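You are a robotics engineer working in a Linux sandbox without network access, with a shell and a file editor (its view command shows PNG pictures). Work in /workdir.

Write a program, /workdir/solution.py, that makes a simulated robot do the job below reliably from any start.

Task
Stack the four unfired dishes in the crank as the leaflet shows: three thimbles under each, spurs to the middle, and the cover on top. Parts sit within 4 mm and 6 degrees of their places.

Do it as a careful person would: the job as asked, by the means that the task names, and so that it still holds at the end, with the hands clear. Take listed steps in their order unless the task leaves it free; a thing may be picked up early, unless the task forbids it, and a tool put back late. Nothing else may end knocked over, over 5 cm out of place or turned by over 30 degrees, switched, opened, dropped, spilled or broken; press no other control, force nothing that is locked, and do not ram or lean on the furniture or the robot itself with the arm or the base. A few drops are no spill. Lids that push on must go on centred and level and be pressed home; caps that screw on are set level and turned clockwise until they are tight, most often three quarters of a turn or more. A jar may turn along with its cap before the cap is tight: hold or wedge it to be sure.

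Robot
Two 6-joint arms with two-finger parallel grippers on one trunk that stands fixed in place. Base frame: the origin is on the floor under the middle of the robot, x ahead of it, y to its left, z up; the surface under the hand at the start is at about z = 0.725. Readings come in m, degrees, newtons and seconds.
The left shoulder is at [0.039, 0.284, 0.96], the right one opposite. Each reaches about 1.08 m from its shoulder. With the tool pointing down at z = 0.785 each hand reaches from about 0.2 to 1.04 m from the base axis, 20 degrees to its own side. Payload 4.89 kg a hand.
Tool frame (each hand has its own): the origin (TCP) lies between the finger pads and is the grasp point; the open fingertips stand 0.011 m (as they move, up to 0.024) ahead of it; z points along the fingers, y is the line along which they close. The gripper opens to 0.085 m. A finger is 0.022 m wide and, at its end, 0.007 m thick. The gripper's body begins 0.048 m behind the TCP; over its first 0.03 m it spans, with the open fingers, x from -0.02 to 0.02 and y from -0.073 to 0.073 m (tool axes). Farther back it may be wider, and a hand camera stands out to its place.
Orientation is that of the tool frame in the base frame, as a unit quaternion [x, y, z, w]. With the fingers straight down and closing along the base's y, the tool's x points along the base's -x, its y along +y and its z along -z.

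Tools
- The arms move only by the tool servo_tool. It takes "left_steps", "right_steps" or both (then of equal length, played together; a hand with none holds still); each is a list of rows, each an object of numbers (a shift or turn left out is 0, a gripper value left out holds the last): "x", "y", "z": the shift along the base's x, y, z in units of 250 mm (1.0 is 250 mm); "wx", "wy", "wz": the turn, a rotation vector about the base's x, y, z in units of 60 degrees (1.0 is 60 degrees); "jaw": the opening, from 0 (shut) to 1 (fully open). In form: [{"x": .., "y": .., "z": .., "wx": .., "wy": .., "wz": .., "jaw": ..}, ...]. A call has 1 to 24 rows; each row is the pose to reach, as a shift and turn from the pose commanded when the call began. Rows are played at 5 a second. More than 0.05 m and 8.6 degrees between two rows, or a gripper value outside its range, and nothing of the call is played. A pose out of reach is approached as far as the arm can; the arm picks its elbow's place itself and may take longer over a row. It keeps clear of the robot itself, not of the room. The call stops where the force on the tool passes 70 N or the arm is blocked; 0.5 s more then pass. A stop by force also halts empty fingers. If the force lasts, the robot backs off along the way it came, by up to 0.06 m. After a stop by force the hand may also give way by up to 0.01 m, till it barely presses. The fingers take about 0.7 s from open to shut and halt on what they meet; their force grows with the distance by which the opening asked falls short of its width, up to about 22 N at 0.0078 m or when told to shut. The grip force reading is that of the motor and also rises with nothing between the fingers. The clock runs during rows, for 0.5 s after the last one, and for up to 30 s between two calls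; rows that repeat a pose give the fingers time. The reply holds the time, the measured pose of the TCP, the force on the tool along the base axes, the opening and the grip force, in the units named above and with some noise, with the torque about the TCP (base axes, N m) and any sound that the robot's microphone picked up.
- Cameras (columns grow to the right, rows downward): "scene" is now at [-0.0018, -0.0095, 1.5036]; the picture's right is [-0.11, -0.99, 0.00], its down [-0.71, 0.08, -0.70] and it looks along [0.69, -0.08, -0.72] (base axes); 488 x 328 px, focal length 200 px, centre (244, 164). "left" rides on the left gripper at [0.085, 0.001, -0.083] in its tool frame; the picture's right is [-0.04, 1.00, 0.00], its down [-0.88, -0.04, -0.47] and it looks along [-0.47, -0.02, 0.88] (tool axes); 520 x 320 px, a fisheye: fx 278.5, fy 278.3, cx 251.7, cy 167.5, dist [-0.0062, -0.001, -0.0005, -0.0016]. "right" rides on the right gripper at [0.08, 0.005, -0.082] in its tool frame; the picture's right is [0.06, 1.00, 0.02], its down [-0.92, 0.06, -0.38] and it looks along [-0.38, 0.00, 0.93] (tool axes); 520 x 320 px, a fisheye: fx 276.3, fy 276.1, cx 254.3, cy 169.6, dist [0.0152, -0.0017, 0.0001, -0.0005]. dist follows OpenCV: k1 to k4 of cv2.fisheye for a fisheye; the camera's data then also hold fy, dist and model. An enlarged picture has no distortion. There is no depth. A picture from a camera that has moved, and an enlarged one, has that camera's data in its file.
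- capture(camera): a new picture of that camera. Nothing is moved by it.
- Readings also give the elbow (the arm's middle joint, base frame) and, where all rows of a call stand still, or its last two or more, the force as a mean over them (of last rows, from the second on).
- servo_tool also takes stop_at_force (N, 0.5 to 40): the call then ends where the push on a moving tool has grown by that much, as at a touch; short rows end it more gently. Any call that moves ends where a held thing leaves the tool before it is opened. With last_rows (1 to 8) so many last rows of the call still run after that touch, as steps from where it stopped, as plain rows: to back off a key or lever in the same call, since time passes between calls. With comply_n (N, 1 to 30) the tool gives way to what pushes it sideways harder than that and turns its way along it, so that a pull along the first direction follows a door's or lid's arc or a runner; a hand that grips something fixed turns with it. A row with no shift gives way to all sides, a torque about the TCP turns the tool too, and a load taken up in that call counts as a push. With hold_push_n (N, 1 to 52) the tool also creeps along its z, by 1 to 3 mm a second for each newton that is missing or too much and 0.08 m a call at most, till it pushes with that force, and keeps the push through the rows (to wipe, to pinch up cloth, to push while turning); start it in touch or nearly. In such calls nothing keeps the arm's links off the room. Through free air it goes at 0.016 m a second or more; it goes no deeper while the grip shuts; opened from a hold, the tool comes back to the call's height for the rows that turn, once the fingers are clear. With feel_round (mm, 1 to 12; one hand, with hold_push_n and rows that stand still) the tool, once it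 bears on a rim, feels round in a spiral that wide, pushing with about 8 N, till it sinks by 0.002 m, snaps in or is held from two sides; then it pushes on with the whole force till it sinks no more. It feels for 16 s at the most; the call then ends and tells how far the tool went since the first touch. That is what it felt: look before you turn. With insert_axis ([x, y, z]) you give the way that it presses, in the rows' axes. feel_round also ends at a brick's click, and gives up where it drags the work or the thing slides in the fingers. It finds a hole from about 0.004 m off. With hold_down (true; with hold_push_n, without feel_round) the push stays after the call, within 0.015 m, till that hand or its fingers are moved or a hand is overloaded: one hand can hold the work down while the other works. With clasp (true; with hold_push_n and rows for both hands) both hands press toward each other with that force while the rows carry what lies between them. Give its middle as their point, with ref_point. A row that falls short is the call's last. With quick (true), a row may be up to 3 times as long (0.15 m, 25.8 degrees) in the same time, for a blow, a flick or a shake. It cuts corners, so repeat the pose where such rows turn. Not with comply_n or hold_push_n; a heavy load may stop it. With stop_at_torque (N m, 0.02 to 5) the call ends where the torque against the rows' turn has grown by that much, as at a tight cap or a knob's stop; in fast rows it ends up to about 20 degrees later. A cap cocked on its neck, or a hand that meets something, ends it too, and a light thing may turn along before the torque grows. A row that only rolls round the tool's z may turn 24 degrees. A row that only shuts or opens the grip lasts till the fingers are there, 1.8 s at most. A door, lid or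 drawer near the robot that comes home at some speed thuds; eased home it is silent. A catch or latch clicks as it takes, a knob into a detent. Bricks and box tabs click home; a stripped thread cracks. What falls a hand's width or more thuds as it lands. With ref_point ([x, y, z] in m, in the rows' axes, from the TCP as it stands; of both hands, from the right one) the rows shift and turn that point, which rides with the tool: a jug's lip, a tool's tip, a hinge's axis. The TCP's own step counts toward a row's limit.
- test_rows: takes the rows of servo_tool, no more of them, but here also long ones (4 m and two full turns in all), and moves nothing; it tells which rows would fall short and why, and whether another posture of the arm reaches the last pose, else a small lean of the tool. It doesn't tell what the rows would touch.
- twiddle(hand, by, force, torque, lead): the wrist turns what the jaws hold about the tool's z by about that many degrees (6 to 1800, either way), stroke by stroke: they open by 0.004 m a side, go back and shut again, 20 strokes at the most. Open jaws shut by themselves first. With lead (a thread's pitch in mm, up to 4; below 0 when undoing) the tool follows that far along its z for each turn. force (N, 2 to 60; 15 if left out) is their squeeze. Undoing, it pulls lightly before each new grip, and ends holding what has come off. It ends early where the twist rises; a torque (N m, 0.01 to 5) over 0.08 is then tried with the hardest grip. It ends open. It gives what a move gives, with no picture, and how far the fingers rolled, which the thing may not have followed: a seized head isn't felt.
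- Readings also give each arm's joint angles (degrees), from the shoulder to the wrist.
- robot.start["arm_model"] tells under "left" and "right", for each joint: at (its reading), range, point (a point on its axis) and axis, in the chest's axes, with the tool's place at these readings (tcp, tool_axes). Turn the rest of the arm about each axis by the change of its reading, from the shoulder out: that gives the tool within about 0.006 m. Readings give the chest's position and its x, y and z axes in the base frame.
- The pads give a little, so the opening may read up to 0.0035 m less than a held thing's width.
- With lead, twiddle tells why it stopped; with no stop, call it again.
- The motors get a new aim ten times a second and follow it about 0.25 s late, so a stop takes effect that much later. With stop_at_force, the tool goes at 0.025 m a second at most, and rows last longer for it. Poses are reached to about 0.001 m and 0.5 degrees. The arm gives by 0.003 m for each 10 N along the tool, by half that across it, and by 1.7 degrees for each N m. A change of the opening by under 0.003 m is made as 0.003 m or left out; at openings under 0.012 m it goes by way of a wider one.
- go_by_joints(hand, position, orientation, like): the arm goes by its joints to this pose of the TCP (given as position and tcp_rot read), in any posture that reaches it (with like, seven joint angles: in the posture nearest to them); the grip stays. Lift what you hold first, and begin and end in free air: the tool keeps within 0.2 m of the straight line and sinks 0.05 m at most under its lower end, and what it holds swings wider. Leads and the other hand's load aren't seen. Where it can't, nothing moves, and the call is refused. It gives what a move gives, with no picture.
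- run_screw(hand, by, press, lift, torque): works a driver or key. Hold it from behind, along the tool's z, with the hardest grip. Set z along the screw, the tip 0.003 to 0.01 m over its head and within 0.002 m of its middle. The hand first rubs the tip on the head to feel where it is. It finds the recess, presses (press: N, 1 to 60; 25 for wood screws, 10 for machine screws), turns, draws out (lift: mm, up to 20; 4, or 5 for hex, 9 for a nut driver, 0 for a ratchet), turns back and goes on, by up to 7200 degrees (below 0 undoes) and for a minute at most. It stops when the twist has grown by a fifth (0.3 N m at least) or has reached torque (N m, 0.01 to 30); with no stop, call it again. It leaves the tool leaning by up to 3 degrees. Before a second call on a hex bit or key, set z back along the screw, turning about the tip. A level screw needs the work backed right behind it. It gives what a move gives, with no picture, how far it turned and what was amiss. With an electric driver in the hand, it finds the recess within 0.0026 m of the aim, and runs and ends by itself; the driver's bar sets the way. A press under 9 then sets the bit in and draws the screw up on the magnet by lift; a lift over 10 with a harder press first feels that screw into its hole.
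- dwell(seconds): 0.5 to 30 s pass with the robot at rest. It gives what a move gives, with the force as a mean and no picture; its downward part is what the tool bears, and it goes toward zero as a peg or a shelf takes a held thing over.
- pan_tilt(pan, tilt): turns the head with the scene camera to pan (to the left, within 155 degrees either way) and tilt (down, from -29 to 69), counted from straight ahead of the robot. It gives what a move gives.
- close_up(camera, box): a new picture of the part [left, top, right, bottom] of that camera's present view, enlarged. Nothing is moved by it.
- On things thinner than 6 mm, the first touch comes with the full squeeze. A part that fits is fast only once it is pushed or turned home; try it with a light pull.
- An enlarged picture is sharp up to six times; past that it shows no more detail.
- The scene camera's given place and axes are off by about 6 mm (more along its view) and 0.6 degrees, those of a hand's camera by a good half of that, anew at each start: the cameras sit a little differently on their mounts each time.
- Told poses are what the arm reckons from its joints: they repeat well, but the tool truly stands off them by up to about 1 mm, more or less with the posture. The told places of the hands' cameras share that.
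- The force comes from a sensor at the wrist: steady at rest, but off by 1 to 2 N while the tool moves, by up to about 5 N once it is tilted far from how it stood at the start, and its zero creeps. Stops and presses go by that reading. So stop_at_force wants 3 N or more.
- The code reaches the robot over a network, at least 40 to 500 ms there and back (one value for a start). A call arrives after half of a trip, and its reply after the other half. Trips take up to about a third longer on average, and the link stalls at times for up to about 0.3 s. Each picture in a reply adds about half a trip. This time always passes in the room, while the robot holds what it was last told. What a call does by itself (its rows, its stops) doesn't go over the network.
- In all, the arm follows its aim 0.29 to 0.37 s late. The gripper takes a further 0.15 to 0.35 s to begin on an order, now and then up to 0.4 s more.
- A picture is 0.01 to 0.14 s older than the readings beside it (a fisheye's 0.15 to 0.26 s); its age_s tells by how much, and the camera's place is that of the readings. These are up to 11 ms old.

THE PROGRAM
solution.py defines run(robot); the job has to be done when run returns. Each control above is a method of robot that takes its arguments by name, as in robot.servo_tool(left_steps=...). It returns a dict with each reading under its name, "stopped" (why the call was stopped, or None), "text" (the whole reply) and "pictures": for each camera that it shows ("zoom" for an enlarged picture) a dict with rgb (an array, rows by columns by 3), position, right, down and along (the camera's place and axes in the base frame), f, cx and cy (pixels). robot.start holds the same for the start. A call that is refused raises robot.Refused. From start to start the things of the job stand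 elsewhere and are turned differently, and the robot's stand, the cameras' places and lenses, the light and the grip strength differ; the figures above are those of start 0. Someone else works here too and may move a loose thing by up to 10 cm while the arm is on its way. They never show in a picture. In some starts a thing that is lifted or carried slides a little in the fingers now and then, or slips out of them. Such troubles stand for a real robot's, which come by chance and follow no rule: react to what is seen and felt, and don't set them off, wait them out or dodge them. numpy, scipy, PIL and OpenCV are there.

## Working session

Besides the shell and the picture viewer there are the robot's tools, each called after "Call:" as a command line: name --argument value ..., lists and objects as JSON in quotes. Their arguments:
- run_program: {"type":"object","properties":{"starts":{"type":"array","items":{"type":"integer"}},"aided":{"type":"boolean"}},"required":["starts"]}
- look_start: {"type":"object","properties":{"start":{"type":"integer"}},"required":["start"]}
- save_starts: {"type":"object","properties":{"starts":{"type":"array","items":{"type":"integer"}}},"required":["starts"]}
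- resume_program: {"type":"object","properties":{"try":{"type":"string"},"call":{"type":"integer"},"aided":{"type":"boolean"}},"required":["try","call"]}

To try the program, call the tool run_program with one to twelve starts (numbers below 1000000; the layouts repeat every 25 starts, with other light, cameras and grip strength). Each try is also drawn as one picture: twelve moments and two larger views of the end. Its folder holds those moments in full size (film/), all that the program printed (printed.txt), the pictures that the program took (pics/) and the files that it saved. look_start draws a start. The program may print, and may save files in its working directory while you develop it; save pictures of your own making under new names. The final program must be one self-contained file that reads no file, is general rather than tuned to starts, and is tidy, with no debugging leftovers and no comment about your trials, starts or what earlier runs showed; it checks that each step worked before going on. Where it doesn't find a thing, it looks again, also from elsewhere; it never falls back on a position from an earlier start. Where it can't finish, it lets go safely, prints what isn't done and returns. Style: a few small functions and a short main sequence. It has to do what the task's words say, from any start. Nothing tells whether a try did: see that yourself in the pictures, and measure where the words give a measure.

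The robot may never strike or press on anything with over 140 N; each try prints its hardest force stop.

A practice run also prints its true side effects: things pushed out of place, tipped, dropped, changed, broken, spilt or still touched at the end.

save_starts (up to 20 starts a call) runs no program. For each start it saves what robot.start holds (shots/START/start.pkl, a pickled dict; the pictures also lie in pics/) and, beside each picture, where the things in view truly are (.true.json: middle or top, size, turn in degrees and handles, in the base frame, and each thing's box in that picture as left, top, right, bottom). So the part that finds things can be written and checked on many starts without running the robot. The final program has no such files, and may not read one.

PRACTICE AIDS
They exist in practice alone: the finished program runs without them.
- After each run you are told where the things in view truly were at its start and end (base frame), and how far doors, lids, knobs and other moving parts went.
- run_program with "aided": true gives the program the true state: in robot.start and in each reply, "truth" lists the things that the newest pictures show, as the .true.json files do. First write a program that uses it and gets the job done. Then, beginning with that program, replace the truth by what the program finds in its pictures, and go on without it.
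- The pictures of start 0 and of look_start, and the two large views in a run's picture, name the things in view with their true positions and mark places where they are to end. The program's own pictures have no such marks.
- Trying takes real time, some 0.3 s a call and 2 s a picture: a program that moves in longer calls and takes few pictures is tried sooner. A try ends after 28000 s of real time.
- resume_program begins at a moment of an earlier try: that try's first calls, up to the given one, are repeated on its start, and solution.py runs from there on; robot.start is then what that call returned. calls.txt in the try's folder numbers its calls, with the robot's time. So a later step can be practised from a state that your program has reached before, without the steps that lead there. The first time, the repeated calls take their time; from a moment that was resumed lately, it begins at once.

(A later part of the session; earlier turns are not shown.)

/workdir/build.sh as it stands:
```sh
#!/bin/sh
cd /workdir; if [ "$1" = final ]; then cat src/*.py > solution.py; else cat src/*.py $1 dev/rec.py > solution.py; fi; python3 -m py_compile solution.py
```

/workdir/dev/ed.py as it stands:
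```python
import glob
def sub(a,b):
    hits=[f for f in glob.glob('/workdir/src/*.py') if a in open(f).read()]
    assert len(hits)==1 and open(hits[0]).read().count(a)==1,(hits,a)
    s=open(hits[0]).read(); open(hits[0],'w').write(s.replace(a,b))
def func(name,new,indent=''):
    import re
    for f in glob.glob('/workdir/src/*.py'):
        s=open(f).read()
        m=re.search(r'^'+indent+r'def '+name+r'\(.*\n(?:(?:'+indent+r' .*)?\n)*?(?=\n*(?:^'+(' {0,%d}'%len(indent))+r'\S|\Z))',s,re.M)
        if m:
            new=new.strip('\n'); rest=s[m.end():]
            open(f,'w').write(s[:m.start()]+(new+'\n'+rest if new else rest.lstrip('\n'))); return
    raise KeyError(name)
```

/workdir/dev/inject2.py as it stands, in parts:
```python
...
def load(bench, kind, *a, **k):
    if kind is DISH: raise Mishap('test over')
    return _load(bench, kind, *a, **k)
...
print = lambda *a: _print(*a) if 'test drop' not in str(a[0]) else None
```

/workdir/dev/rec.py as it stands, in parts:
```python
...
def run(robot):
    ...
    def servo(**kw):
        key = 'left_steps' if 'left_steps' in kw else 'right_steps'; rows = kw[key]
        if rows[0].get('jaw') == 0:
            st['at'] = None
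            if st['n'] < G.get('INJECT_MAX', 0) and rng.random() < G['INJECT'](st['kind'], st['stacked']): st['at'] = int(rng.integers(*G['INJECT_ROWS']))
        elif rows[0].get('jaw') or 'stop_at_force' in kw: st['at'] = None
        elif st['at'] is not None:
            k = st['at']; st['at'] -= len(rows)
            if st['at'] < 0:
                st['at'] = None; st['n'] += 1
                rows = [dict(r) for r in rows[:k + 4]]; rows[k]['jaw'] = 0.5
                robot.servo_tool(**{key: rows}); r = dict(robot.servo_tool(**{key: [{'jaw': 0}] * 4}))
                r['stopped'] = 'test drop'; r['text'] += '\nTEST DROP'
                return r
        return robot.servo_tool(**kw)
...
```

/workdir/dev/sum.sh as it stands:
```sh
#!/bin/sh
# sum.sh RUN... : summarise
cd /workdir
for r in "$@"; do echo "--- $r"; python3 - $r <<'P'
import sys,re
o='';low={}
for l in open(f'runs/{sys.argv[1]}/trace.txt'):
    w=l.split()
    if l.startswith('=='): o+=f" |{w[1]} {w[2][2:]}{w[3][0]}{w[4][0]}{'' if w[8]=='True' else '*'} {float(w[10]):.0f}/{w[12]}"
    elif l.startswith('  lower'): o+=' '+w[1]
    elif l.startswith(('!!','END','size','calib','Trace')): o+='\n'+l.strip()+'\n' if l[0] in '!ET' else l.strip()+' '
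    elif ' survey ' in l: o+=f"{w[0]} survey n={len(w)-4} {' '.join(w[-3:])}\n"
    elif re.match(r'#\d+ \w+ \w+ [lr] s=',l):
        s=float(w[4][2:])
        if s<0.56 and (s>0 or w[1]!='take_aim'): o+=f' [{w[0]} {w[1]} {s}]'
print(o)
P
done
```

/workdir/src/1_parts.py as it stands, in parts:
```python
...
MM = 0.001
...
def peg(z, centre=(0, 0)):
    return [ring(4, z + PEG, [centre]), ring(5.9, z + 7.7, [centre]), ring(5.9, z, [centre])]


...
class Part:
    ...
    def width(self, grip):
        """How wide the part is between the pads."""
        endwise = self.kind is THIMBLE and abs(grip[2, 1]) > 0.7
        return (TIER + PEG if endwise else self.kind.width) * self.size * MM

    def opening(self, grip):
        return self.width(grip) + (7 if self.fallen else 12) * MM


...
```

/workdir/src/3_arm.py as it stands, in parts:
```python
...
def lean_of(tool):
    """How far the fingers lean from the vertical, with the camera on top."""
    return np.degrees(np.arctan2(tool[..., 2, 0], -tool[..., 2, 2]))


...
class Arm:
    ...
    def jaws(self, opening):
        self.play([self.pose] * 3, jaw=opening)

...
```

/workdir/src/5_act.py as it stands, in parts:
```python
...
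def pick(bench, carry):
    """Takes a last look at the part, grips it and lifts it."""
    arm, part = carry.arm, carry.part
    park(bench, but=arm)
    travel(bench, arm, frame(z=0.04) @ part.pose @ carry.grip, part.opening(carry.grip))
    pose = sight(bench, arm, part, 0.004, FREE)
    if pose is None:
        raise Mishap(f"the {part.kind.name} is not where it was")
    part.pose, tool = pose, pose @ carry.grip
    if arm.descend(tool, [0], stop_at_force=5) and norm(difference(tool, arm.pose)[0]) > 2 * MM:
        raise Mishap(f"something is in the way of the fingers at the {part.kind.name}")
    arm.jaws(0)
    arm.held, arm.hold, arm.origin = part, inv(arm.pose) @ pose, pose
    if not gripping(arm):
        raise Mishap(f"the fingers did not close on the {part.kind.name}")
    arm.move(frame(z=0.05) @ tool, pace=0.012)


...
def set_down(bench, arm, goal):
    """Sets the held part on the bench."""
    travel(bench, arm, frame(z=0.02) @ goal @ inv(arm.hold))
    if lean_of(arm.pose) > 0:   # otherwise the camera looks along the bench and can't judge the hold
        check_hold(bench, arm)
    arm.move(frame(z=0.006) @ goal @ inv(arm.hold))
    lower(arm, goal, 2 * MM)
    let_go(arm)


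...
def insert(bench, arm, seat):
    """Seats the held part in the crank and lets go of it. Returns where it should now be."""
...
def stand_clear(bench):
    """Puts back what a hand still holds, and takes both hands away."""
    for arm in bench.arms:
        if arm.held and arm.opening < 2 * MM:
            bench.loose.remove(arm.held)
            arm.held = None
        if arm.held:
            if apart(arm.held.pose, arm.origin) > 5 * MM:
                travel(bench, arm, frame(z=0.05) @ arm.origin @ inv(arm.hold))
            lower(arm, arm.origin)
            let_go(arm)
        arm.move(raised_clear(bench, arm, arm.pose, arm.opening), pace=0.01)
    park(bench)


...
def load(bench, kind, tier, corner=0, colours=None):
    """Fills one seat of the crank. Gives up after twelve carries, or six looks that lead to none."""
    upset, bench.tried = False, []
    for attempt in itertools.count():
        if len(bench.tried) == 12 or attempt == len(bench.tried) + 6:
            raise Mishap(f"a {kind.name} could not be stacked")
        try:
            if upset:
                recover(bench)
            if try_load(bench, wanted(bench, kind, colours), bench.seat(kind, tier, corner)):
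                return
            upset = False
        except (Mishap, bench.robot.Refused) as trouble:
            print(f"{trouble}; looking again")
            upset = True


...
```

Call:
run_program --starts '[132,133,134,137]' --aided true

```text
start 132: the program ran to its end; ended at 1590 s after 431 calls; force stops 0; side effects: none; picture: runs/033_start132/film.png
truly, at the start (base frame, m): crank base middle [0.9, -0.037, 0.744], turned -35.0 degrees; kiln thimble middle [0.99, 0.274, 0.752], turned -164.0 degrees; kiln thimble middle [0.742, -0.254, 0.752], turned -37.0 degrees; kiln thimble middle [0.871, 0.32, 0.752], turned 38.0 degrees; unfired dish middle [0.661, 0.279, 0.742], turned 127.0 degrees; kiln thimble middle [0.746, -0.405, 0.752], turned -113.0 degrees; kiln thimble middle [0.796, 0.158, 0.752], turned 12.0 degrees; kiln thimble middle [0.807, -0.385, 0.752], turned -22.0 degrees; unfired dish middle [0.683, -0.025, 0.742], turned -16.0 degrees; kiln thimble middle [0.761, 0.111, 0.752], turned 54.0 degrees; kiln thimble middle [0.797, -0.33, 0.752], turned -94.0 degrees; kiln thimble middle [0.709, 0.085, 0.752], turned -96.0 degrees; unfired dish middle [1.016, -0.22, 0.742], turned -180.0 degrees; kiln thimble middle [0.712, -0.201, 0.752], turned -139.0 degrees; kiln thimble middle [0.796, 0.261, 0.752], turned 48.0 degrees; kiln thimble middle [0.789, -0.455, 0.752], turned 157.0 degrees
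truly, at the end (base frame, m): crank base middle [0.9, -0.037, 0.744], turned -35.0 degrees; kiln thimble middle [0.915, -0.099, 0.766], turned 115.0 degrees; kiln thimble middle [0.742, -0.254, 0.752], turned -37.0 degrees; kiln thimble middle [0.871, 0.32, 0.752], turned 38.0 degrees; unfired dish middle [0.661, 0.279, 0.742], turned 127.0 degrees; kiln thimble middle [0.923, -0.004, 0.766], turned -124.0 degrees; kiln thimble middle [0.796, 0.158, 0.752], turned 12.0 degrees; kiln thimble middle [0.837, -0.045, 0.766], turned -5.0 degrees; unfired dish middle [0.683, -0.025, 0.742], turned -16.0 degrees; kiln thimble middle [0.761, 0.111, 0.752], turned 54.0 degrees; kiln thimble middle [0.805, -0.195, 0.752], turned 55.0 degrees; kiln thimble middle [0.709, 0.085, 0.752], turned -96.0 degrees; unfired dish middle [1.016, -0.22, 0.742], turned -180.0 degrees; kiln thimble middle [0.712, -0.201, 0.752], turned -139.0 degrees; kiln thimble middle [0.834, -0.2, 0.741], turned 108.0 degrees; kiln thimble middle [0.789, -0.455, 0.752], turned 157.0 degrees
the thimble is not where it was; looking again
Not done, test over. Left to stack: {'cover': 1, 'dish': 4, 'thimble': 9}

start 133: the program ran to its end; ended at 1443 s after 532 calls; force stops 0; side effects: none; picture: runs/033_start133/film.png
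truly, at the start (base frame, m): crank base middle [0.817, 0.11, 0.728], turned 78.0 degrees; kiln thimble middle [0.652, 0.3, 0.736], turned -92.0 degrees; kiln thimble middle [0.82, -0.03, 0.736], turned -149.0 degrees; kiln thimble middle [0.613, 0.185, 0.736], turned -179.0 degrees; unfired dish middle [0.864, -0.3, 0.726], turned -91.0 degrees; kiln thimble middle [0.736, -0.135, 0.736], turned 96.0 degrees; kiln thimble middle [0.584, 0.239, 0.736], turned -36.0 degrees; kiln thimble middle [0.697, -0.222, 0.736], turned 107.0 degrees; unfired dish middle [0.967, -0.148, 0.726], turned 31.0 degrees; kiln thimble middle [0.657, 0.201, 0.736], turned 130.0 degrees; kiln thimble middle [0.889, -0.072, 0.736], turned -168.0 degrees; kiln thimble middle [0.923, 0.405, 0.736], turned 98.0 degrees; unfired dish middle [0.831, 0.421, 0.726], turned -152.0 degrees; kiln thimble middle [0.832, -0.091, 0.736], turned -122.0 degrees; kiln thimble middle [0.717, 0.225, 0.736], turned 20.0 degrees; kiln thimble middle [0.778, -0.119, 0.736], turned -56.0 degrees
truly, at the end (base frame, m): crank base middle [0.818, 0.11, 0.728], turned 78.0 degrees; kiln thimble middle [0.652, 0.3, 0.736], turned -92.0 degrees; kiln thimble middle [0.636, -0.056, 0.736], turned 128.0 degrees; kiln thimble middle [0.613, 0.185, 0.736], turned -179.0 degrees; unfired dish middle [0.864, -0.3, 0.726], turned -91.0 degrees; kiln thimble middle [0.736, -0.135, 0.736], turned 96.0 degrees; kiln thimble middle [0.584, 0.239, 0.736], turned -36.0 degrees; kiln thimble middle [0.849, 0.056, 0.749], turned 108.0 degrees; unfired dish middle [0.967, -0.148, 0.726], turned 31.0 degrees; kiln thimble middle [0.657, 0.201, 0.736], turned 130.0 degrees; kiln thimble middle [0.714, -0.002, 0.736], turned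 -157.0 degrees; kiln thimble middle [0.868, 0.147, 0.749], turned -132.0 degrees; unfired dish middle [0.831, 0.421, 0.726], turned -152.0 degrees; kiln thimble middle [0.745, 0.315, 0.736], turned -52.0 degrees; kiln thimble middle [0.78, 0.118, 0.749], turned -11.0 degrees; kiln thimble middle [0.778, -0.119, 0.736], turned -56.0 degrees
the thimble is not where it was; looking again
Not done, test over. Left to stack: {'cover': 1, 'dish': 4, 'thimble': 9}

start 134: the program ran to its end; ended at 1125 s after 345 calls; force stops 0; side effects: none; picture: runs/033_start134/film.png
truly, at the start (base frame, m): crank base middle [0.898, 0.047, 0.736], turned -174.0 degrees; kiln thimble middle [0.871, 0.395, 0.745], turned -128.0 degrees; kiln thimble middle [0.706, -0.292, 0.745], turned -25.0 degrees; kiln thimble middle [0.675, 0.321, 0.745], turned 135.0 degrees; unfired dish middle [0.966, 0.384, 0.735], turned 105.0 degrees; kiln thimble middle [0.727, -0.138, 0.745], turned -37.0 degrees; kiln thimble middle [0.782, 0.247, 0.745], turned -170.0 degrees; kiln thimble middle [0.669, -0.367, 0.745], turned -12.0 degrees; unfired dish middle [0.884, -0.138, 0.735], turned -59.0 degrees; kiln thimble middle [0.729, 0.321, 0.745], turned 102.0 degrees; kiln thimble middle [1.0, -0.116, 0.745], turned 48.0 degrees; kiln thimble middle [0.708, 0.379, 0.745], turned -164.0 degrees; unfired dish middle [0.872, -0.352, 0.735], turned -105.0 degrees; kiln thimble middle [1.018, -0.281, 0.745], turned 78.0 degrees; kiln thimble middle [0.68, 0.257, 0.745], turned 27.0 degrees; kiln thimble middle [0.76, -0.226, 0.745], turned 136.0 degrees
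truly, at the end (base frame, m): crank base middle [0.898, 0.047, 0.736], turned -174.0 degrees; kiln thimble middle [0.755, 0.145, 0.745], turned 142.0 degrees; kiln thimble middle [0.706, -0.292, 0.745], turned -25.0 degrees; kiln thimble middle [0.675, 0.321, 0.745], turned 135.0 degrees; unfired dish middle [0.966, 0.384, 0.735], turned 105.0 degrees; kiln thimble middle [0.727, -0.138, 0.745], turned -37.0 degrees; kiln thimble middle [0.782, 0.247, 0.745], turned -170.0 degrees; kiln thimble middle [0.669, -0.367, 0.745], turned -12.0 degrees; unfired dish middle [0.884, -0.138, 0.735], turned -59.0 degrees; kiln thimble middle [0.729, 0.321, 0.745], turned 102.0 degrees; kiln thimble middle [0.664, 0.146, 0.745], turned 60.0 degrees; kiln thimble middle [0.708, 0.379, 0.745], turned -164.0 degrees; unfired dish middle [0.872, -0.352, 0.735], turned -105.0 degrees; kiln thimble middle [0.666, -0.2, 0.745], turned 5.0 degrees; kiln thimble middle [0.789, -0.084, 0.734], turned -59.0 degrees; kiln thimble middle [0.76, -0.226, 0.745], turned 136.0 degrees
Not done, a thimble could not be stacked. Left to stack: {'cover': 1, 'dish': 4, 'thimble': 12}

start 137: the program ran to its end; ended at 1369 s after 465 calls; force stops 0; side effects: none; picture: runs/033_start137/film.png
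truly, at the start (base frame, m): crank base middle [0.922, 0.027, 0.736], turned -14.0 degrees; kiln thimble middle [0.679, 0.312, 0.745], turned 168.0 degrees; kiln thimble middle [0.699, -0.285, 0.745], turned -132.0 degrees; kiln thimble middle [0.682, 0.25, 0.745], turned 84.0 degrees; unfired dish middle [0.747, 0.198, 0.735], turned 42.0 degrees; kiln thimble middle [0.697, -0.094, 0.745], turned 102.0 degrees; kiln thimble middle [0.856, 0.304, 0.745], turned 41.0 degrees; kiln thimble middle [0.692, -0.404, 0.745], turned -32.0 degrees; unfired dish middle [0.898, 0.177, 0.735], turned -144.0 degrees; kiln thimble middle [0.695, 0.452, 0.745], turned -142.0 degrees; kiln thimble middle [0.787, -0.106, 0.745], turned 136.0 degrees; kiln thimble middle [0.767, 0.383, 0.745], turned -6.0 degrees; unfired dish middle [0.952, -0.357, 0.735], turned 74.0 degrees; kiln thimble middle [1.023, -0.2, 0.745], turned -33.0 degrees; kiln thimble middle [0.909, 0.38, 0.745], turned -29.0 degrees; kiln thimble middle [0.856, -0.26, 0.745], turned 122.0 degrees
truly, at the end (base frame, m): crank base middle [0.922, 0.027, 0.736], turned -14.0 degrees; kiln thimble middle [0.679, 0.312, 0.745], turned 168.0 degrees; kiln thimble middle [0.755, -0.195, 0.745], turned 133.0 degrees; kiln thimble middle [0.682, 0.25, 0.745], turned 84.0 degrees; unfired dish middle [0.747, 0.198, 0.735], turned 42.0 degrees; kiln thimble middle [0.697, -0.094, 0.745], turned 102.0 degrees; kiln thimble middle [0.868, -0.002, 0.757], turned 17.0 degrees; kiln thimble middle [0.692, -0.404, 0.745], turned -32.0 degrees; unfired dish middle [0.898, 0.177, 0.735], turned -144.0 degrees; kiln thimble middle [0.932, 0.064, 0.757], turned -104.0 degrees; kiln thimble middle [0.957, -0.024, 0.757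], turned 136.0 degrees; kiln thimble middle [0.767, 0.383, 0.745], turned -6.0 degrees; unfired dish middle [0.952, -0.357, 0.735], turned 74.0 degrees; kiln thimble middle [0.682, -0.186, 0.745], turned -68.0 degrees; kiln thimble middle [0.774, -0.278, 0.745], turned 154.0 degrees; kiln thimble middle [0.856, -0.26, 0.745], turned 122.0 degrees
Not done, test over. Left to stack: {'cover': 1, 'dish': 4, 'thimble': 9}
```

```bash
cd /workdir && for r in 132 133 134 137; do dev/sum.sh 033_start$r | sed -E 's/size .*survey/survey/; s/MISHAP the .* hand did not get there: //' | tr '\n' ' ' | sed -E 's/survey (n=[0-9]+) [^|[]*/\1 /g'; echo; grep -A14 "rel 999" runs/033_start$r/trace.txt | grep -E "check_hold|lower" | cut -c1-110 | head -4; done
```

```text
--- 033_start132 n=17 |#45 0tl 146/25 !! #51 test drop n=17 |#108 0tl* 999/25 4.7 |#124 0tr* -180/20 -1.6 |#142 0tl* 0/-33 -0.2 |#158 0tr 169/25 !! #163 test drop n=17 |#211 0tr* 999/25 1.3 |#224 0tr* -0/-31 [#226 pick 0.5] 0.5 |#238 0tr -169/25 0.4 |#262 1tl 11/25 !! #268 test drop #288 n=16 |#293 1tl* 999/26 -0.1 [#310 look_at 0.33] !! #310 MISHAP the thimble is not where it was #333 n=16 |#337 1tr* 0/-36 [#339 pick 0.54] 0.2 |#351 1tr -34/25 !! #357 test drop #379 n=16 |#384 1tr -11/25 0.2 |#403 2tr -146/25 0.2 [#420 inspect 0.55] [#423 inspect 0.52] !! #423 MISHAP test over  
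#115 check_hold thimble l s=0.59 [ 728.  -127.6  763.3] 125.9 d [1.2 0.7 0.1] [10.2  5.3 -0.3]
  lower 4.7 F [-0.5, -1.4, 1.3] w 0.0405
#218 check_hold thimble r s=0.64 [ 739.4 -104.4  763. ] 10.1 d [-0.3  0.4 -0.5] [  0.5 -10.2   0. ]
  lower 1.3 F [0.0, 1.0, 0.6] w 0.0405
--- 033_start133 n=17 [#57 look_at 0.09] !! #57 MISHAP the thimble is not where it was n=17 |#110 0tl 146/25 !! #116 test drop n=17 |#179 0tl 169/25 !! #185 test drop n=17 [#245 look_at 0.5] |#245 0tl* 999/26 [#247 pick 0.49] 0.6 |#261 0tr* 0/-33 0.2 |#278 0tl 146/25 !! #284 test drop n=17 |#336 0tr* 999/25 -0.0 |#354 0tl* 0/-33 0.3 |#369 0tl -169/25 !! #375 test drop n=17 |#430 0tr* 999/28 2.7 |#445 0tr* 180/63 1.8 |#460 0tl -146/25 -0.1 |#481 1tl 11/25 [#489 check_hold 0.52] -0.6 |#504 2tr -34/25 0.3 !! #524 MISHAP test over  
#252 check_hold thimble l s=0.65 [728.  -12.6 747.8] 18.0 d [0.  0.  0.3] [ 4.8 -8.7  0.5]
  lower 0.6 F [-0.7, 1.0, 5.0] w 0.0388
#343 check_hold thimble r s=0.69 [ 666.3 -151.7  746.9] 37.8 d [-0.8  0.8 -1.4] [ 5.1 -4.  -0.4]
  lower -0.0 F [-0.5, -1.4, 3.9] w 0.0391
--- 033_start134 n=17 |#42 0tl 169/25 !! #48 test drop n=17 |#87 0tl* 999/22 0.9 |#100 0tl* 180/60 1.2 |#116 0tr* -34/25 !! #122 test drop n=17 |#160 0tr* 999/-20 [#162 pick 0.54] -0.0 |#176 0tl* 0/-33 -0.4 |#194 0tr* -56/25 -0.8 |#211 0tl 146/25 !! #217 test drop n=17 |#255 0tl* 999/24 6.2 |#268 0tl* 0/-33 -1.0 |#282 0tl 169/25 !! #287 test drop n=17 |#326 0tl* 999/28 [#333 check_hold 0.49] -1.6 !! #337 MISHAP a thimble could not be stacked  
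#94 check_hold thimble l s=0.60 [773.8 147.5 756.7] -51.7 d [0.4 0.5 0.1] [-4.9 -2.3 -0.5]
  lower 0.9 F [-0.9, -0.5, 0.9] w 0.0405
  lower -0.0 F [0.2, 0.3, 3.9] w 0.0409
#262 check_hold thimble l s=0.67 [647.  246.7 755.9] 64.9 d [-0.4 -0.1 -0.4] [13.  -7.7  0.1]
--- 033_start137 n=17 |#64 0tl* 11/25 !! #69 test drop n=17 |#121 0tl* 999/26 0.3 |#134 0tl* 0/-35 -0.3 |#152 0tr* 11/25 !! #157 test drop n=17 |#211 0tr* 999/27 [#218 check_hold 0.49] -1.6 |#224 0tl* 0/-35 [#230 pick 0.53] -0.4 |#248 0tr -146/25 0.6 |#272 1tl 34/25 !! #278 test drop #309 n=16 |#311 1tr* 999/25 [#318 check_hold 0.52] 3.7 |#324 1tr* -0/-27 0.2 |#342 1tl 146/24 !! #348 test drop #375 n=16 |#378 1tl* 999/26 1.1 |#393 1tr* 0/-23 0.6 |#415 1tl 34/25 0.3 |#437 2tl -11/25 0.2 !! #457 MISHAP test over  
#128 check_hold thimble l s=0.68 [660.6 125.2 755.8] 178.0 d [ 0.1 -0.2 -0.7] [ 2.  13.6 -0.6]
  lower 0.3 F [-1.0, 0.3, 0.0] w 0.0392
#218 check_hold thimble r s=0.49 [831.3 110.7 751.1] -33.7 d [-1.5 -1.  -4.5] [-0.1  0.1  0.1]
  lower -1.6 F [0.5, 0.3, 0.6] w 0.0395
```

```bash
cd /workdir && python3 - <<'E'
import sys; sys.path.insert(0,'dev')
from ed import *
sub("""    if lean_of(arm.pose) > 0:   # otherwise the camera looks along the bench and can't judge the hold
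""","""    if lean_of(arm.pose) > 0 and not arm.held.fallen:   # otherwise the camera can't judge the hold
""")
sub("Gives up after twelve carries","Gives up after sixteen carries"); sub("len(bench.tried) == 12","len(bench.tried) == 16")
E
cat > dev/slips.py <<'E'
import sys,pickle,glob,re,numpy as np
for d in sorted(glob.glob('runs/02[3-8]_*')+glob.glob('runs/03[024-9]_*')):
    try: s,l=pickle.load(open(d+'/log.pkl','rb'))
    except Exception: continue
    last=-9
    for i,(n,k,r) in enumerate(l):
        if isinstance(r,dict) and n=='servo_tool' and 'held thing left' in str(r['stopped']) and i>last+8:
            last=i; h='left' if 'left_steps' in k else 'right'
            own=[j for j in range(i) if l[j][0]=='servo_tool' and h+'_steps' in l[j][1]]
            g=max(j for j in own if l[j][1][h+'_steps'][0].get('jaw')==0); w0=l[g][2][h+'_gripper_width']; p0=np.array(l[g][2][h+'_position']); p=np.array(r[h+'_position'])
            if w0<0.015: continue
            caps=[j for j in range(len(l)) if l[j][0]=='capture']; a=[j for j in caps if j<i]; b=[j for j in caps if j>i]
            if not b: continue
            A,B=l[a[-1]][2]['truth'],l[b[0]][2]['truth']; base=np.array(A[0]['centre'][:2])
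            new=[t for t in B if 'thimble' in t['name'] and min(np.linalg.norm(np.subtract(t['centre'],u['centre'])) for u in A)>0.002 and (t['tilt']>3 or np.linalg.norm(t['centre'][:2]-base)>0.085)]
            ws=[l[j][2][h+'_gripper_width'] for j in range(i,i+4) if l[j][0]=='servo_tool'][:3]
            print(d[5:].replace('_start','/'),i+1,'dt %.1f up %.0f side %.0f'%(r['time_s']-l[g][2]['time_s'],(p-p0)[2]*1000,np.linalg.norm((p-p0)[:2])*1000),'w',*['%.0f'%(w*1000) for w in ws],'->',*['%.0fmm/%d%s'%(np.linalg.norm(t['centre'][:2]-p0[:2])*1000,t['tilt'],' FLOOR'*(t['centre'][2]<.5)) for t in new])
E
python3 dev/slips.py
```

```text
023/11 176 dt 1.6 up 51 side 1 w 0 0 0 -> 11mm/0
023/11 674 dt 3.6 up 140 side 1 w 0 0 0 ->
023/6 93 dt 1.6 up 50 side 0 w 0 0 0 -> 28mm/92
026/26 80 dt 4.5 up 41 side 161 w 0 0 0 -> 103mm/92 267mm/0
026/37 234 dt 1.9 up 51 side 1 w 0 0 0 -> 49mm/92 90mm/0
026/37 266 dt 1.5 up 50 side 0 w 0 0 0 -> 59mm/92
027/54 409 dt 1.5 up 43 side 2 w 0 0 0 -> 10mm/0
027/58 97 dt 1.7 up 50 side 1 w 0 0 0 -> 45mm/92 65mm/0
027/58 293 dt 2.1 up 50 side 1 w 0 0 0 -> 75mm/0 32mm/92
027/58 491 dt 1.5 up 46 side 0 w 0 0 0 -> 196mm/14 236mm/42 38mm/92
027/58 574 dt 2.2 up 49 side 0 w 0 0 0 -> 371mm/0 45mm/92
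027/62 199 dt 1.7 up 51 side 0 w 0 0 0 -> 43mm/92 551mm/0 455mm/0
028/52 465 dt 1.6 up 51 side 0 w 0 0 0 -> 8mm/0
028/56 108 dt 1.7 up 50 side 1 w 0 0 0 -> 47mm/92
028/58 61 dt 4.4 up 42 side 172 w 0 0 0 -> 159mm/92
028/58 117 dt 2.0 up 50 side 1 w 0 0 0 -> 37mm/92
028/58 412 dt 1.5 up 43 side 1 w 0 0 0 -> 11mm/0
028/60 368 dt 1.8 up 51 side 1 w 0 0 0 -> 52mm/92
028/76 360 dt 5.4 up 118 side 114 w 0 0 0 -> 97mm/92
030/108 66 dt 1.6 up 50 side 1 w 0 0 0 -> 33mm/92
030/109 271 dt 1.6 up 50 side 0 w 0 0 0 -> 7mm/0
030/86 253 dt 1.3 up 42 side 1 w 12 12 35 -> 11mm/0
032/110 63 dt 1.7 up 50 side 0 w 0 0 0 -> 232mm/0 44mm/92
032/110 365 dt 1.6 up 43 side 1 w 11 11 0 -> 312mm/92 FLOOR
032/110 436 dt 4.2 up 62 side 63 w 0 0 0 -> 49mm/92
032/128 88 dt 1.8 up 50 side 1 w 0 0 0 -> 38mm/92
032/128 239 dt 2.1 up 49 side 1 w 0 0 0 -> 383mm/0 41mm/92
032/130 101 dt 2.6 up 51 side 1 w 0 0 0 -> 40mm/92
```

```bash
cd /workdir && python3 - <<'E'
import sys; sys.path.insert(0,'dev')
from ed import *
sub("""        return self.width(grip) + (7 if self.fallen else 12) * MM
""",'''        """The opening with which the fingers come to the part and leave it."""
        return self.width(grip) + (7 if self.fallen else 12) * MM

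    def squeeze(self, grip):
        """The opening to ask for a hold with full force. It is too wide to pinch a thimble's tapered peg."""
        return max(self.width(grip) - 9 * MM, 0)
''')
sub("    arm.jaws(0)\n","    arm.jaws(part.squeeze(carry.grip))\n")
sub("if arm.held and arm.opening < 2 * MM:","if arm.held and arm.opening < arm.held.squeeze(inv(arm.hold)) + 2 * MM:")
s=open('dev/rec.py').read()
s=s.replace("if rows[0].get('jaw') == 0:\n","if sys._getframe(3).f_code.co_name == 'jaws' and sys._getframe(4).f_code.co_name == 'pick':\n            st['shut'] = rows[0]['jaw']\n").replace("[{'jaw': 0}] * 4","[{'jaw': st['shut']}] * 4")
open('dev/rec.py','w').write(s)
E
./build.sh; grep -n "shut" dev/rec.py | cut -c1-120
```

```text
14:            st['shut'] = rows[0]['jaw']
23:                robot.servo_tool(**{key: rows}); r = dict(robot.servo_tool(**{key: [{'jaw': st['shut']}] * 4}))
```

Call:
run_program --starts '[130,135,136,137,150,151,152,153]' --aided true

```text
start 130: the program ran to its end; ended at 1055 s after 460 calls; force stops 0; side effects: none; picture: runs/034_start130/film.png
truly, at the start (base frame, m): crank base middle [0.817, 0.135, 0.732], turned -82.0 degrees; kiln thimble middle [0.709, 0.305, 0.741], turned 166.0 degrees; kiln thimble middle [0.611, 0.287, 0.741], turned 17.0 degrees; kiln thimble middle [0.744, 0.337, 0.741], turned -169.0 degrees; unfired dish middle [0.862, -0.019, 0.731], turned -65.0 degrees; kiln thimble middle [0.811, -0.273, 0.741], turned -50.0 degrees; kiln thimble middle [0.77, 0.243, 0.741], turned 168.0 degrees; kiln thimble middle [0.62, -0.106, 0.741], turned -61.0 degrees; unfired dish middle [0.689, 0.515, 0.731], turned 143.0 degrees; kiln thimble middle [0.728, 0.377, 0.741], turned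 -29.0 degrees; kiln thimble middle [0.94, 0.103, 0.741], turned 43.0 degrees; kiln thimble middle [0.621, -0.006, 0.741], turned -80.0 degrees; unfired dish middle [0.835, -0.17, 0.731], turned 141.0 degrees; kiln thimble middle [0.695, -0.011, 0.741], turned -90.0 degrees; kiln thimble middle [0.644, 0.398, 0.741], turned -138.0 degrees; kiln thimble middle [0.713, -0.258, 0.741], turned 40.0 degrees
truly, at the end (base frame, m): crank base middle [0.817, 0.135, 0.732], turned -82.0 degrees; kiln thimble middle [0.857, 0.141, 0.85], turned -172.0 degrees; kiln thimble middle [0.781, 0.08, 0.755], turned 69.0 degrees; kiln thimble middle [0.765, 0.177, 0.85], turned -51.0 degrees; unfired dish middle [0.802, 0.134, 0.751], turned -63.0 degrees; kiln thimble middle [0.765, 0.177, 0.818], turned -52.0 degrees; kiln thimble middle [0.858, 0.142, 0.755], turned -172.0 degrees; kiln thimble middle [0.781, 0.08, 0.787], turned 68.0 degrees; unfired dish middle [0.802, 0.133, 0.783], turned 105.0 degrees; kiln thimble middle [0.781, 0.08, 0.85], turned 68.0 degrees; kiln thimble middle [0.766, 0.178, 0.755], turned -51.0 degrees; kiln thimble middle [0.766, 0.177, 0.787], turned -51.0 degrees; unfired dish middle [0.801, 0.132, 0.815], turned 172.0 degrees; kiln thimble middle [0.858, 0.141, 0.818], turned -171.0 degrees; kiln thimble middle [0.858, 0.141, 0.787], turned -172.0 degrees; kiln thimble middle [0.781, 0.08, 0.818], turned 69.0 degrees
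the thimble is not where it was; looking again

start 135: the program ran to its end; ended at 1182 s after 462 calls; force stops 0; side effects: none; picture: runs/034_start135/film.png
truly, at the start (base frame, m): crank base middle [0.871, -0.035, 0.736], turned 105.0 degrees; kiln thimble middle [0.811, 0.224, 0.745], turned -161.0 degrees; kiln thimble middle [0.632, -0.161, 0.745], turned 175.0 degrees; kiln thimble middle [0.723, 0.238, 0.745], turned 41.0 degrees; unfired dish middle [0.825, -0.193, 0.735], turned -143.0 degrees; kiln thimble middle [0.612, -0.207, 0.745], turned -122.0 degrees; kiln thimble middle [1.07, 0.223, 0.745], turned -106.0 degrees; kiln thimble middle [0.648, -0.35, 0.745], turned 142.0 degrees; unfired dish middle [0.985, 0.379, 0.735], turned 175.0 degrees; kiln thimble middle [0.707, 0.138, 0.745], turned -89.0 degrees; kiln thimble middle [0.713, -0.099, 0.745], turned 37.0 degrees; kiln thimble middle [0.79, 0.324, 0.745], turned -42.0 degrees; unfired dish middle [0.919, 0.16, 0.735], turned -45.0 degrees; kiln thimble middle [0.741, -0.245, 0.745], turned 70.0 degrees; kiln thimble middle [0.949, 0.271, 0.745], turned -108.0 degrees; kiln thimble middle [0.788, -0.391, 0.745], turned -10.0 degrees
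truly, at the end (base frame, m): crank base middle [0.871, -0.035, 0.736], turned 105.0 degrees; kiln thimble middle [0.899, 0.022, 0.819], turned -105.0 degrees; kiln thimble middle [0.899, 0.022, 0.849], turned -104.0 degrees; kiln thimble middle [0.833, -0.045, 0.819], turned 16.0 degrees; unfired dish middle [0.886, -0.03, 0.755], turned -128.0 degrees; kiln thimble middle [0.834, -0.045, 0.849], turned 15.0 degrees; kiln thimble middle [0.899, 0.022, 0.758], turned -104.0 degrees; kiln thimble middle [0.923, -0.069, 0.849], turned 135.0 degrees; unfired dish middle [0.885, -0.032, 0.785], turned 146.0 degrees; kiln thimble middle [0.899, 0.021, 0.788], turned -105.0 degrees; kiln thimble middle [0.923, -0.069, 0.819], turned 136.0 degrees; kiln thimble middle [0.833, -0.045, 0.788], turned 16.0 degrees; unfired dish middle [0.885, -0.031, 0.815], turned -60.0 degrees; kiln thimble middle [0.924, -0.069, 0.788], turned 135.0 degrees; kiln thimble middle [0.923, -0.069, 0.758], turned 136.0 degrees; kiln thimble middle [0.833, -0.045, 0.758], turned 16.0 degrees

start 136: the program ran to its end; ended at 1156 s after 488 calls; force stops 0; side effects: none; picture: runs/034_start136/film.png
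truly, at the start (base frame, m): crank base middle [0.843, -0.063, 0.743], turned 97.0 degrees; kiln thimble middle [0.718, 0.358, 0.751], turned 5.0 degrees; kiln thimble middle [0.708, -0.118, 0.751], turned 171.0 degrees; kiln thimble middle [0.649, 0.178, 0.751], turned -146.0 degrees; unfired dish middle [0.825, -0.225, 0.741], turned 66.0 degrees; kiln thimble middle [0.693, -0.349, 0.751], turned -177.0 degrees; kiln thimble middle [0.722, 0.077, 0.751], turned 156.0 degrees; kiln thimble middle [0.685, -0.259, 0.751], turned 98.0 degrees; unfired dish middle [0.664, -0.014, 0.741], turned 170.0 degrees; kiln thimble middle [0.869, 0.259, 0.751], turned 92.0 degrees; kiln thimble middle [0.696, -0.177, 0.751], turned 29.0 degrees; kiln thimble middle [0.932, 0.255, 0.751], turned -80.0 degrees; unfired dish middle [0.923, 0.355, 0.741], turned 166.0 degrees; kiln thimble middle [0.849, -0.336, 0.751], turned 167.0 degrees; kiln thimble middle [0.637, 0.231, 0.751], turned 84.0 degrees; kiln thimble middle [0.695, -0.445, 0.751], turned -93.0 degrees
truly, at the end (base frame, m): crank base middle [0.843, -0.063, 0.743], turned 97.0 degrees; kiln thimble middle [0.804, -0.068, 0.795], turned 6.0 degrees; kiln thimble middle [0.891, -0.103, 0.855], turned 127.0 degrees; kiln thimble middle [0.805, -0.067, 0.855], turned 7.0 degrees; unfired dish middle [0.859, -0.061, 0.761], turned 77.0 degrees; kiln thimble middle [0.88, -0.011, 0.795], turned -113.0 degrees; kiln thimble middle [0.891, -0.104, 0.825], turned 127.0 degrees; kiln thimble middle [0.891, -0.104, 0.795], turned 127.0 degrees; unfired dish middle [0.859, -0.062, 0.791], turned 167.0 degrees; kiln thimble middle [0.891, -0.105, 0.764], turned 126.0 degrees; kiln thimble middle [0.804, -0.067, 0.825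], turned 7.0 degrees; kiln thimble middle [0.88, -0.011, 0.764], turned -114.0 degrees; unfired dish middle [0.859, -0.062, 0.821], turned 144.0 degrees; kiln thimble middle [0.804, -0.068, 0.764], turned 7.0 degrees; kiln thimble middle [0.88, -0.011, 0.855], turned -113.0 degrees; kiln thimble middle [0.88, -0.012, 0.825], turned -113.0 degrees

start 137: the program ran to its end; ended at 1281 s after 515 calls; force stops 0; side effects: none; picture: runs/034_start137/film.png
truly, at the start (base frame, m): crank base middle [0.922, 0.027, 0.736], turned -14.0 degrees; kiln thimble middle [0.679, 0.312, 0.745], turned 168.0 degrees; kiln thimble middle [0.699, -0.285, 0.745], turned -132.0 degrees; kiln thimble middle [0.682, 0.25, 0.745], turned 84.0 degrees; unfired dish middle [0.747, 0.198, 0.735], turned 42.0 degrees; kiln thimble middle [0.697, -0.094, 0.745], turned 102.0 degrees; kiln thimble middle [0.856, 0.304, 0.745], turned 41.0 degrees; kiln thimble middle [0.692, -0.404, 0.745], turned -32.0 degrees; unfired dish middle [0.898, 0.177, 0.735], turned -144.0 degrees; kiln thimble middle [0.695, 0.452, 0.745], turned -142.0 degrees; kiln thimble middle [0.787, -0.106, 0.745], turned 136.0 degrees; kiln thimble middle [0.767, 0.383, 0.745], turned -6.0 degrees; unfired dish middle [0.952, -0.357, 0.735], turned 74.0 degrees; kiln thimble middle [1.023, -0.2, 0.745], turned -33.0 degrees; kiln thimble middle [0.909, 0.38, 0.745], turned -29.0 degrees; kiln thimble middle [0.856, -0.26, 0.745], turned 122.0 degrees
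truly, at the end (base frame, m): crank base middle [0.922, 0.027, 0.736], turned -14.0 degrees; kiln thimble middle [0.957, -0.024, 0.846], turned 136.0 degrees; kiln thimble middle [0.931, 0.064, 0.757], turned -104.0 degrees; kiln thimble middle [0.93, 0.064, 0.816], turned -104.0 degrees; unfired dish middle [0.918, 0.014, 0.754], turned 27.0 degrees; kiln thimble middle [0.957, -0.025, 0.816], turned 136.0 degrees; kiln thimble middle [0.93, 0.064, 0.846], turned -104.0 degrees; kiln thimble middle [0.868, -0.002, 0.757], turned 16.0 degrees; unfired dish middle [0.918, 0.012, 0.784], turned -159.0 degrees; kiln thimble middle [0.931, 0.064, 0.787], turned -104.0 degrees; kiln thimble middle [0.957, -0.024, 0.757], turned 136.0 degrees; kiln thimble middle [0.868, -0.002, 0.787], turned 16.0 degrees; unfired dish middle [0.918, 0.012, 0.813], turned 98.0 degrees; kiln thimble middle [0.867, -0.002, 0.816], turned 17.0 degrees; kiln thimble middle [0.867, -0.002, 0.846], turned 18.0 degrees; kiln thimble middle [0.957, -0.025, 0.787], turned 136.0 degrees

start 150: the program ran to its end; ended at 1784 s after 629 calls; force stops 0; side effects: none; picture: runs/034_start150/film.png
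truly, at the start (base frame, m): crank base middle [0.885, -0.045, 0.736], turned -98.0 degrees; kiln thimble middle [0.743, 0.292, 0.745], turned 29.0 degrees; kiln thimble middle [0.647, -0.206, 0.745], turned 61.0 degrees; kiln thimble middle [0.659, 0.307, 0.745], turned 138.0 degrees; unfired dish middle [0.856, -0.267, 0.735], turned 152.0 degrees; kiln thimble middle [0.741, -0.379, 0.745], turned -63.0 degrees; kiln thimble middle [0.682, 0.214, 0.745], turned 69.0 degrees; kiln thimble middle [0.746, -0.323, 0.745], turned -176.0 degrees; unfired dish middle [0.775, 0.13, 0.735], turned -131.0 degrees; kiln thimble middle [0.65, 0.134, 0.745], turned 22.0 degrees; kiln thimble middle [0.704, -0.43, 0.745], turned 176.0 degrees; kiln thimble middle [0.629, 0.071, 0.745], turned 67.0 degrees; unfired dish middle [0.985, 0.31, 0.735], turned 25.0 degrees; kiln thimble middle [0.65, -0.333, 0.745], turned -163.0 degrees; kiln thimble middle [0.869, 0.125, 0.745], turned -120.0 degrees; kiln thimble middle [0.768, -0.236, 0.745], turned 126.0 degrees
truly, at the end (base frame, m): crank base middle [0.885, -0.045, 0.736], turned -98.0 degrees; kiln thimble middle [0.838, -0.086, 0.788], turned 52.0 degrees; kiln thimble middle [0.923, -0.051, 0.788], turned 172.0 degrees; kiln thimble middle [0.923, -0.051, 0.817], turned 172.0 degrees; unfired dish middle [0.87, -0.043, 0.754], turned 160.0 degrees; kiln thimble middle [0.85, 0.007, 0.758], turned -68.0 degrees; kiln thimble middle [0.85, 0.007, 0.788], turned -68.0 degrees; kiln thimble middle [0.923, -0.051, 0.847], turned 173.0 degrees; unfired dish middle [0.87, -0.043, 0.784], turned -137.0 degrees; kiln thimble middle [0.85, 0.007, 0.817], turned -68.0 degrees; kiln thimble middle [0.838, -0.086, 0.847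], turned 52.0 degrees; kiln thimble middle [0.837, -0.086, 0.758], turned 52.0 degrees; unfired dish middle [0.87, -0.044, 0.814], turned 1.0 degrees; kiln thimble middle [0.85, 0.007, 0.847], turned -68.0 degrees; kiln thimble middle [0.838, -0.086, 0.817], turned 52.0 degrees; kiln thimble middle [0.923, -0.051, 0.758], turned 172.0 degrees
the left hand did not get there: stopped in row 6 (left hand): the held thing left the tool; the commanded pose is now the measured one; looking again
the thimble is not where it was; looking again
the right hand did not get there: stopped in row 9 (right hand): the held thing left the tool; the commanded pose is now the measured one; looking again

start 151: the program ran to its end; ended at 1381 s after 519 calls; force stops 0; side effects: none; picture: runs/034_start151/film.png
truly, at the start (base frame, m): crank base middle [0.827, 0.168, 0.73], turned 77.0 degrees; kiln thimble middle [0.735, 0.367, 0.739], turned -87.0 degrees; kiln thimble middle [0.617, -0.163, 0.739], turned 119.0 degrees; kiln thimble middle [0.638, 0.46, 0.739], turned 123.0 degrees; unfired dish middle [0.937, 0.494, 0.729], turned 54.0 degrees; kiln thimble middle [0.651, 0.023, 0.739], turned 59.0 degrees; kiln thimble middle [0.798, 0.489, 0.739], turned -37.0 degrees; kiln thimble middle [1.015, -0.138, 0.739], turned -9.0 degrees; unfired dish middle [0.619, 0.215, 0.729], turned 37.0 degrees; kiln thimble middle [0.659, 0.607, 0.739], turned 97.0 degrees; kiln thimble middle [0.655, -0.101, 0.739], turned -85.0 degrees; kiln thimble middle [0.73, 0.47, 0.739], turned 40.0 degrees; unfired dish middle [0.858, 0.332, 0.729], turned 28.0 degrees; kiln thimble middle [0.796, -0.072, 0.739], turned -154.0 degrees; kiln thimble middle [0.747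, 0.57, 0.739], turned 8.0 degrees; kiln thimble middle [0.687, -0.221, 0.739], turned -44.0 degrees
truly, at the end (base frame, m): crank base middle [0.827, 0.168, 0.73], turned 77.0 degrees; kiln thimble middle [0.88, 0.204, 0.783], turned -133.0 degrees; kiln thimble middle [0.859, 0.111, 0.813], turned 106.0 degrees; kiln thimble middle [0.859, 0.111, 0.752], turned 106.0 degrees; unfired dish middle [0.843, 0.163, 0.749], turned 28.0 degrees; kiln thimble middle [0.859, 0.111, 0.783], turned 107.0 degrees; kiln thimble middle [0.789, 0.176, 0.813], turned -13.0 degrees; kiln thimble middle [0.79, 0.176, 0.844], turned -14.0 degrees; unfired dish middle [0.843, 0.164, 0.779], turned 38.0 degrees; kiln thimble middle [0.86, 0.111, 0.844], turned 107.0 degrees; kiln thimble middle [0.88, 0.204, 0.813], turned -133.0 degrees; kiln thimble middle [0.789, 0.176, 0.783], turned -13.0 degrees; unfired dish middle [0.843, 0.164, 0.81], turned 15.0 degrees; kiln thimble middle [0.88, 0.204, 0.752], turned -133.0 degrees; kiln thimble middle [0.88, 0.204, 0.844], turned -133.0 degrees; kiln thimble middle [0.789, 0.176, 0.752], turned -13.0 degrees
the left hand did not get there: stopped in row 6 (left hand): the held thing left the tool; the commanded pose is now the measured one; looking again

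start 152: the program ran to its end; ended at 1143 s after 456 calls; force stops 0; side effects: none; picture: runs/034_start152/film.png
truly, at the start (base frame, m): crank base middle [0.844, 0.057, 0.731], turned -15.0 degrees; kiln thimble middle [0.634, 0.201, 0.74], turned 9.0 degrees; kiln thimble middle [0.657, 0.133, 0.74], turned 107.0 degrees; kiln thimble middle [0.627, 0.471, 0.74], turned -81.0 degrees; unfired dish middle [0.834, 0.259, 0.73], turned 82.0 degrees; kiln thimble middle [0.709, -0.277, 0.74], turned -148.0 degrees; kiln thimble middle [0.581, 0.318, 0.74], turned -53.0 degrees; kiln thimble middle [0.643, -0.218, 0.74], turned 70.0 degrees; unfired dish middle [1.022, -0.353, 0.73], turned -136.0 degrees; kiln thimble middle [0.794, 0.381, 0.74], turned 162.0 degrees; kiln thimble middle [0.621, -0.104, 0.74], turned -58.0 degrees; kiln thimble middle [0.732, 0.164, 0.74], turned -103.0 degrees; unfired dish middle [0.861, -0.134, 0.73], turned -11.0 degrees; kiln thimble middle [0.773, -0.186, 0.74], turned 115.0 degrees; kiln thimble middle [0.754, 0.328, 0.74], turned 178.0 degrees; kiln thimble middle [0.802, -0.072, 0.74], turned -130.0 degrees
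truly, at the end (base frame, m): crank base middle [0.844, 0.057, 0.731], turned -15.0 degrees; kiln thimble middle [0.787, 0.028, 0.754], turned 16.0 degrees; kiln thimble middle [0.88, 0.003, 0.846], turned 136.0 degrees; kiln thimble middle [0.854, 0.096, 0.784], turned -105.0 degrees; unfired dish middle [0.84, 0.042, 0.75], turned 67.0 degrees; kiln thimble middle [0.854, 0.096, 0.815], turned -105.0 degrees; kiln thimble middle [0.786, 0.028, 0.846], turned 15.0 degrees; kiln thimble middle [0.786, 0.028, 0.815], turned 15.0 degrees; unfired dish middle [0.84, 0.043, 0.781], turned -108.0 degrees; kiln thimble middle [0.88, 0.003, 0.815], turned 136.0 degrees; kiln thimble middle [0.786, 0.028, 0.784], turned 15.0 degrees; kiln thimble middle [0.854, 0.096, 0.754], turned -105.0 degrees; unfired dish middle [0.839, 0.043, 0.812], turned 3.0 degrees; kiln thimble middle [0.88, 0.003, 0.754], turned 136.0 degrees; kiln thimble middle [0.879, 0.003, 0.784], turned 135.0 degrees; kiln thimble middle [0.854, 0.097, 0.846], turned -105.0 degrees

start 153: the program ran to its end; ended at 1252 s after 496 calls; force stops 0; side effects: none; picture: runs/034_start153/film.png
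truly, at the start (base frame, m): crank base middle [0.789, 0.112, 0.732], turned -75.0 degrees; kiln thimble middle [0.928, 0.118, 0.741], turned -163.0 degrees; kiln thimble middle [0.688, -0.132, 0.741], turned -122.0 degrees; kiln thimble middle [0.731, 0.259, 0.741], turned -56.0 degrees; unfired dish middle [0.866, 0.303, 0.731], turned 168.0 degrees; kiln thimble middle [0.797, -0.183, 0.741], turned 75.0 degrees; kiln thimble middle [0.541, 0.283, 0.741], turned 135.0 degrees; kiln thimble middle [0.858, -0.025, 0.741], turned 2.0 degrees; unfired dish middle [0.611, 0.184, 0.731], turned 23.0 degrees; kiln thimble middle [0.713, 0.354, 0.741], turned 47.0 degrees; kiln thimble middle [0.93, -0.306, 0.741], turned 9.0 degrees; kiln thimble middle [0.793, 0.474, 0.741], turned 97.0 degrees; unfired dish middle [0.916, -0.157, 0.731], turned 93.0 degrees; kiln thimble middle [0.645, 0.015, 0.741], turned 63.0 degrees; kiln thimble middle [0.623, 0.382, 0.741], turned 121.0 degrees; kiln thimble middle [0.749, -0.072, 0.741], turned 94.0 degrees
truly, at the end (base frame, m): crank base middle [0.789, 0.112, 0.732], turned -75.0 degrees; kiln thimble middle [0.829, 0.122, 0.754], turned -164.0 degrees; kiln thimble middle [0.829, 0.123, 0.817], turned -165.0 degrees; kiln thimble middle [0.735, 0.148, 0.817], turned -45.0 degrees; unfired dish middle [0.774, 0.107, 0.751], turned 152.0 degrees; kiln thimble middle [0.829, 0.123, 0.786], turned -165.0 degrees; kiln thimble middle [0.759, 0.055, 0.848], turned 75.0 degrees; kiln thimble middle [0.734, 0.147, 0.755], turned -45.0 degrees; unfired dish middle [0.774, 0.108, 0.782], turned 21.0 degrees; kiln thimble middle [0.828, 0.123, 0.848], turned -165.0 degrees; kiln thimble middle [0.759, 0.054, 0.786], turned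 75.0 degrees; kiln thimble middle [0.76, 0.054, 0.754], turned 75.0 degrees; unfired dish middle [0.774, 0.109, 0.814], turned 107.0 degrees; kiln thimble middle [0.759, 0.054, 0.817], turned 75.0 degrees; kiln thimble middle [0.735, 0.147, 0.848], turned -44.0 degrees; kiln thimble middle [0.734, 0.147, 0.786], turned -45.0 degrees
the thimble is not where it was; looking again
```

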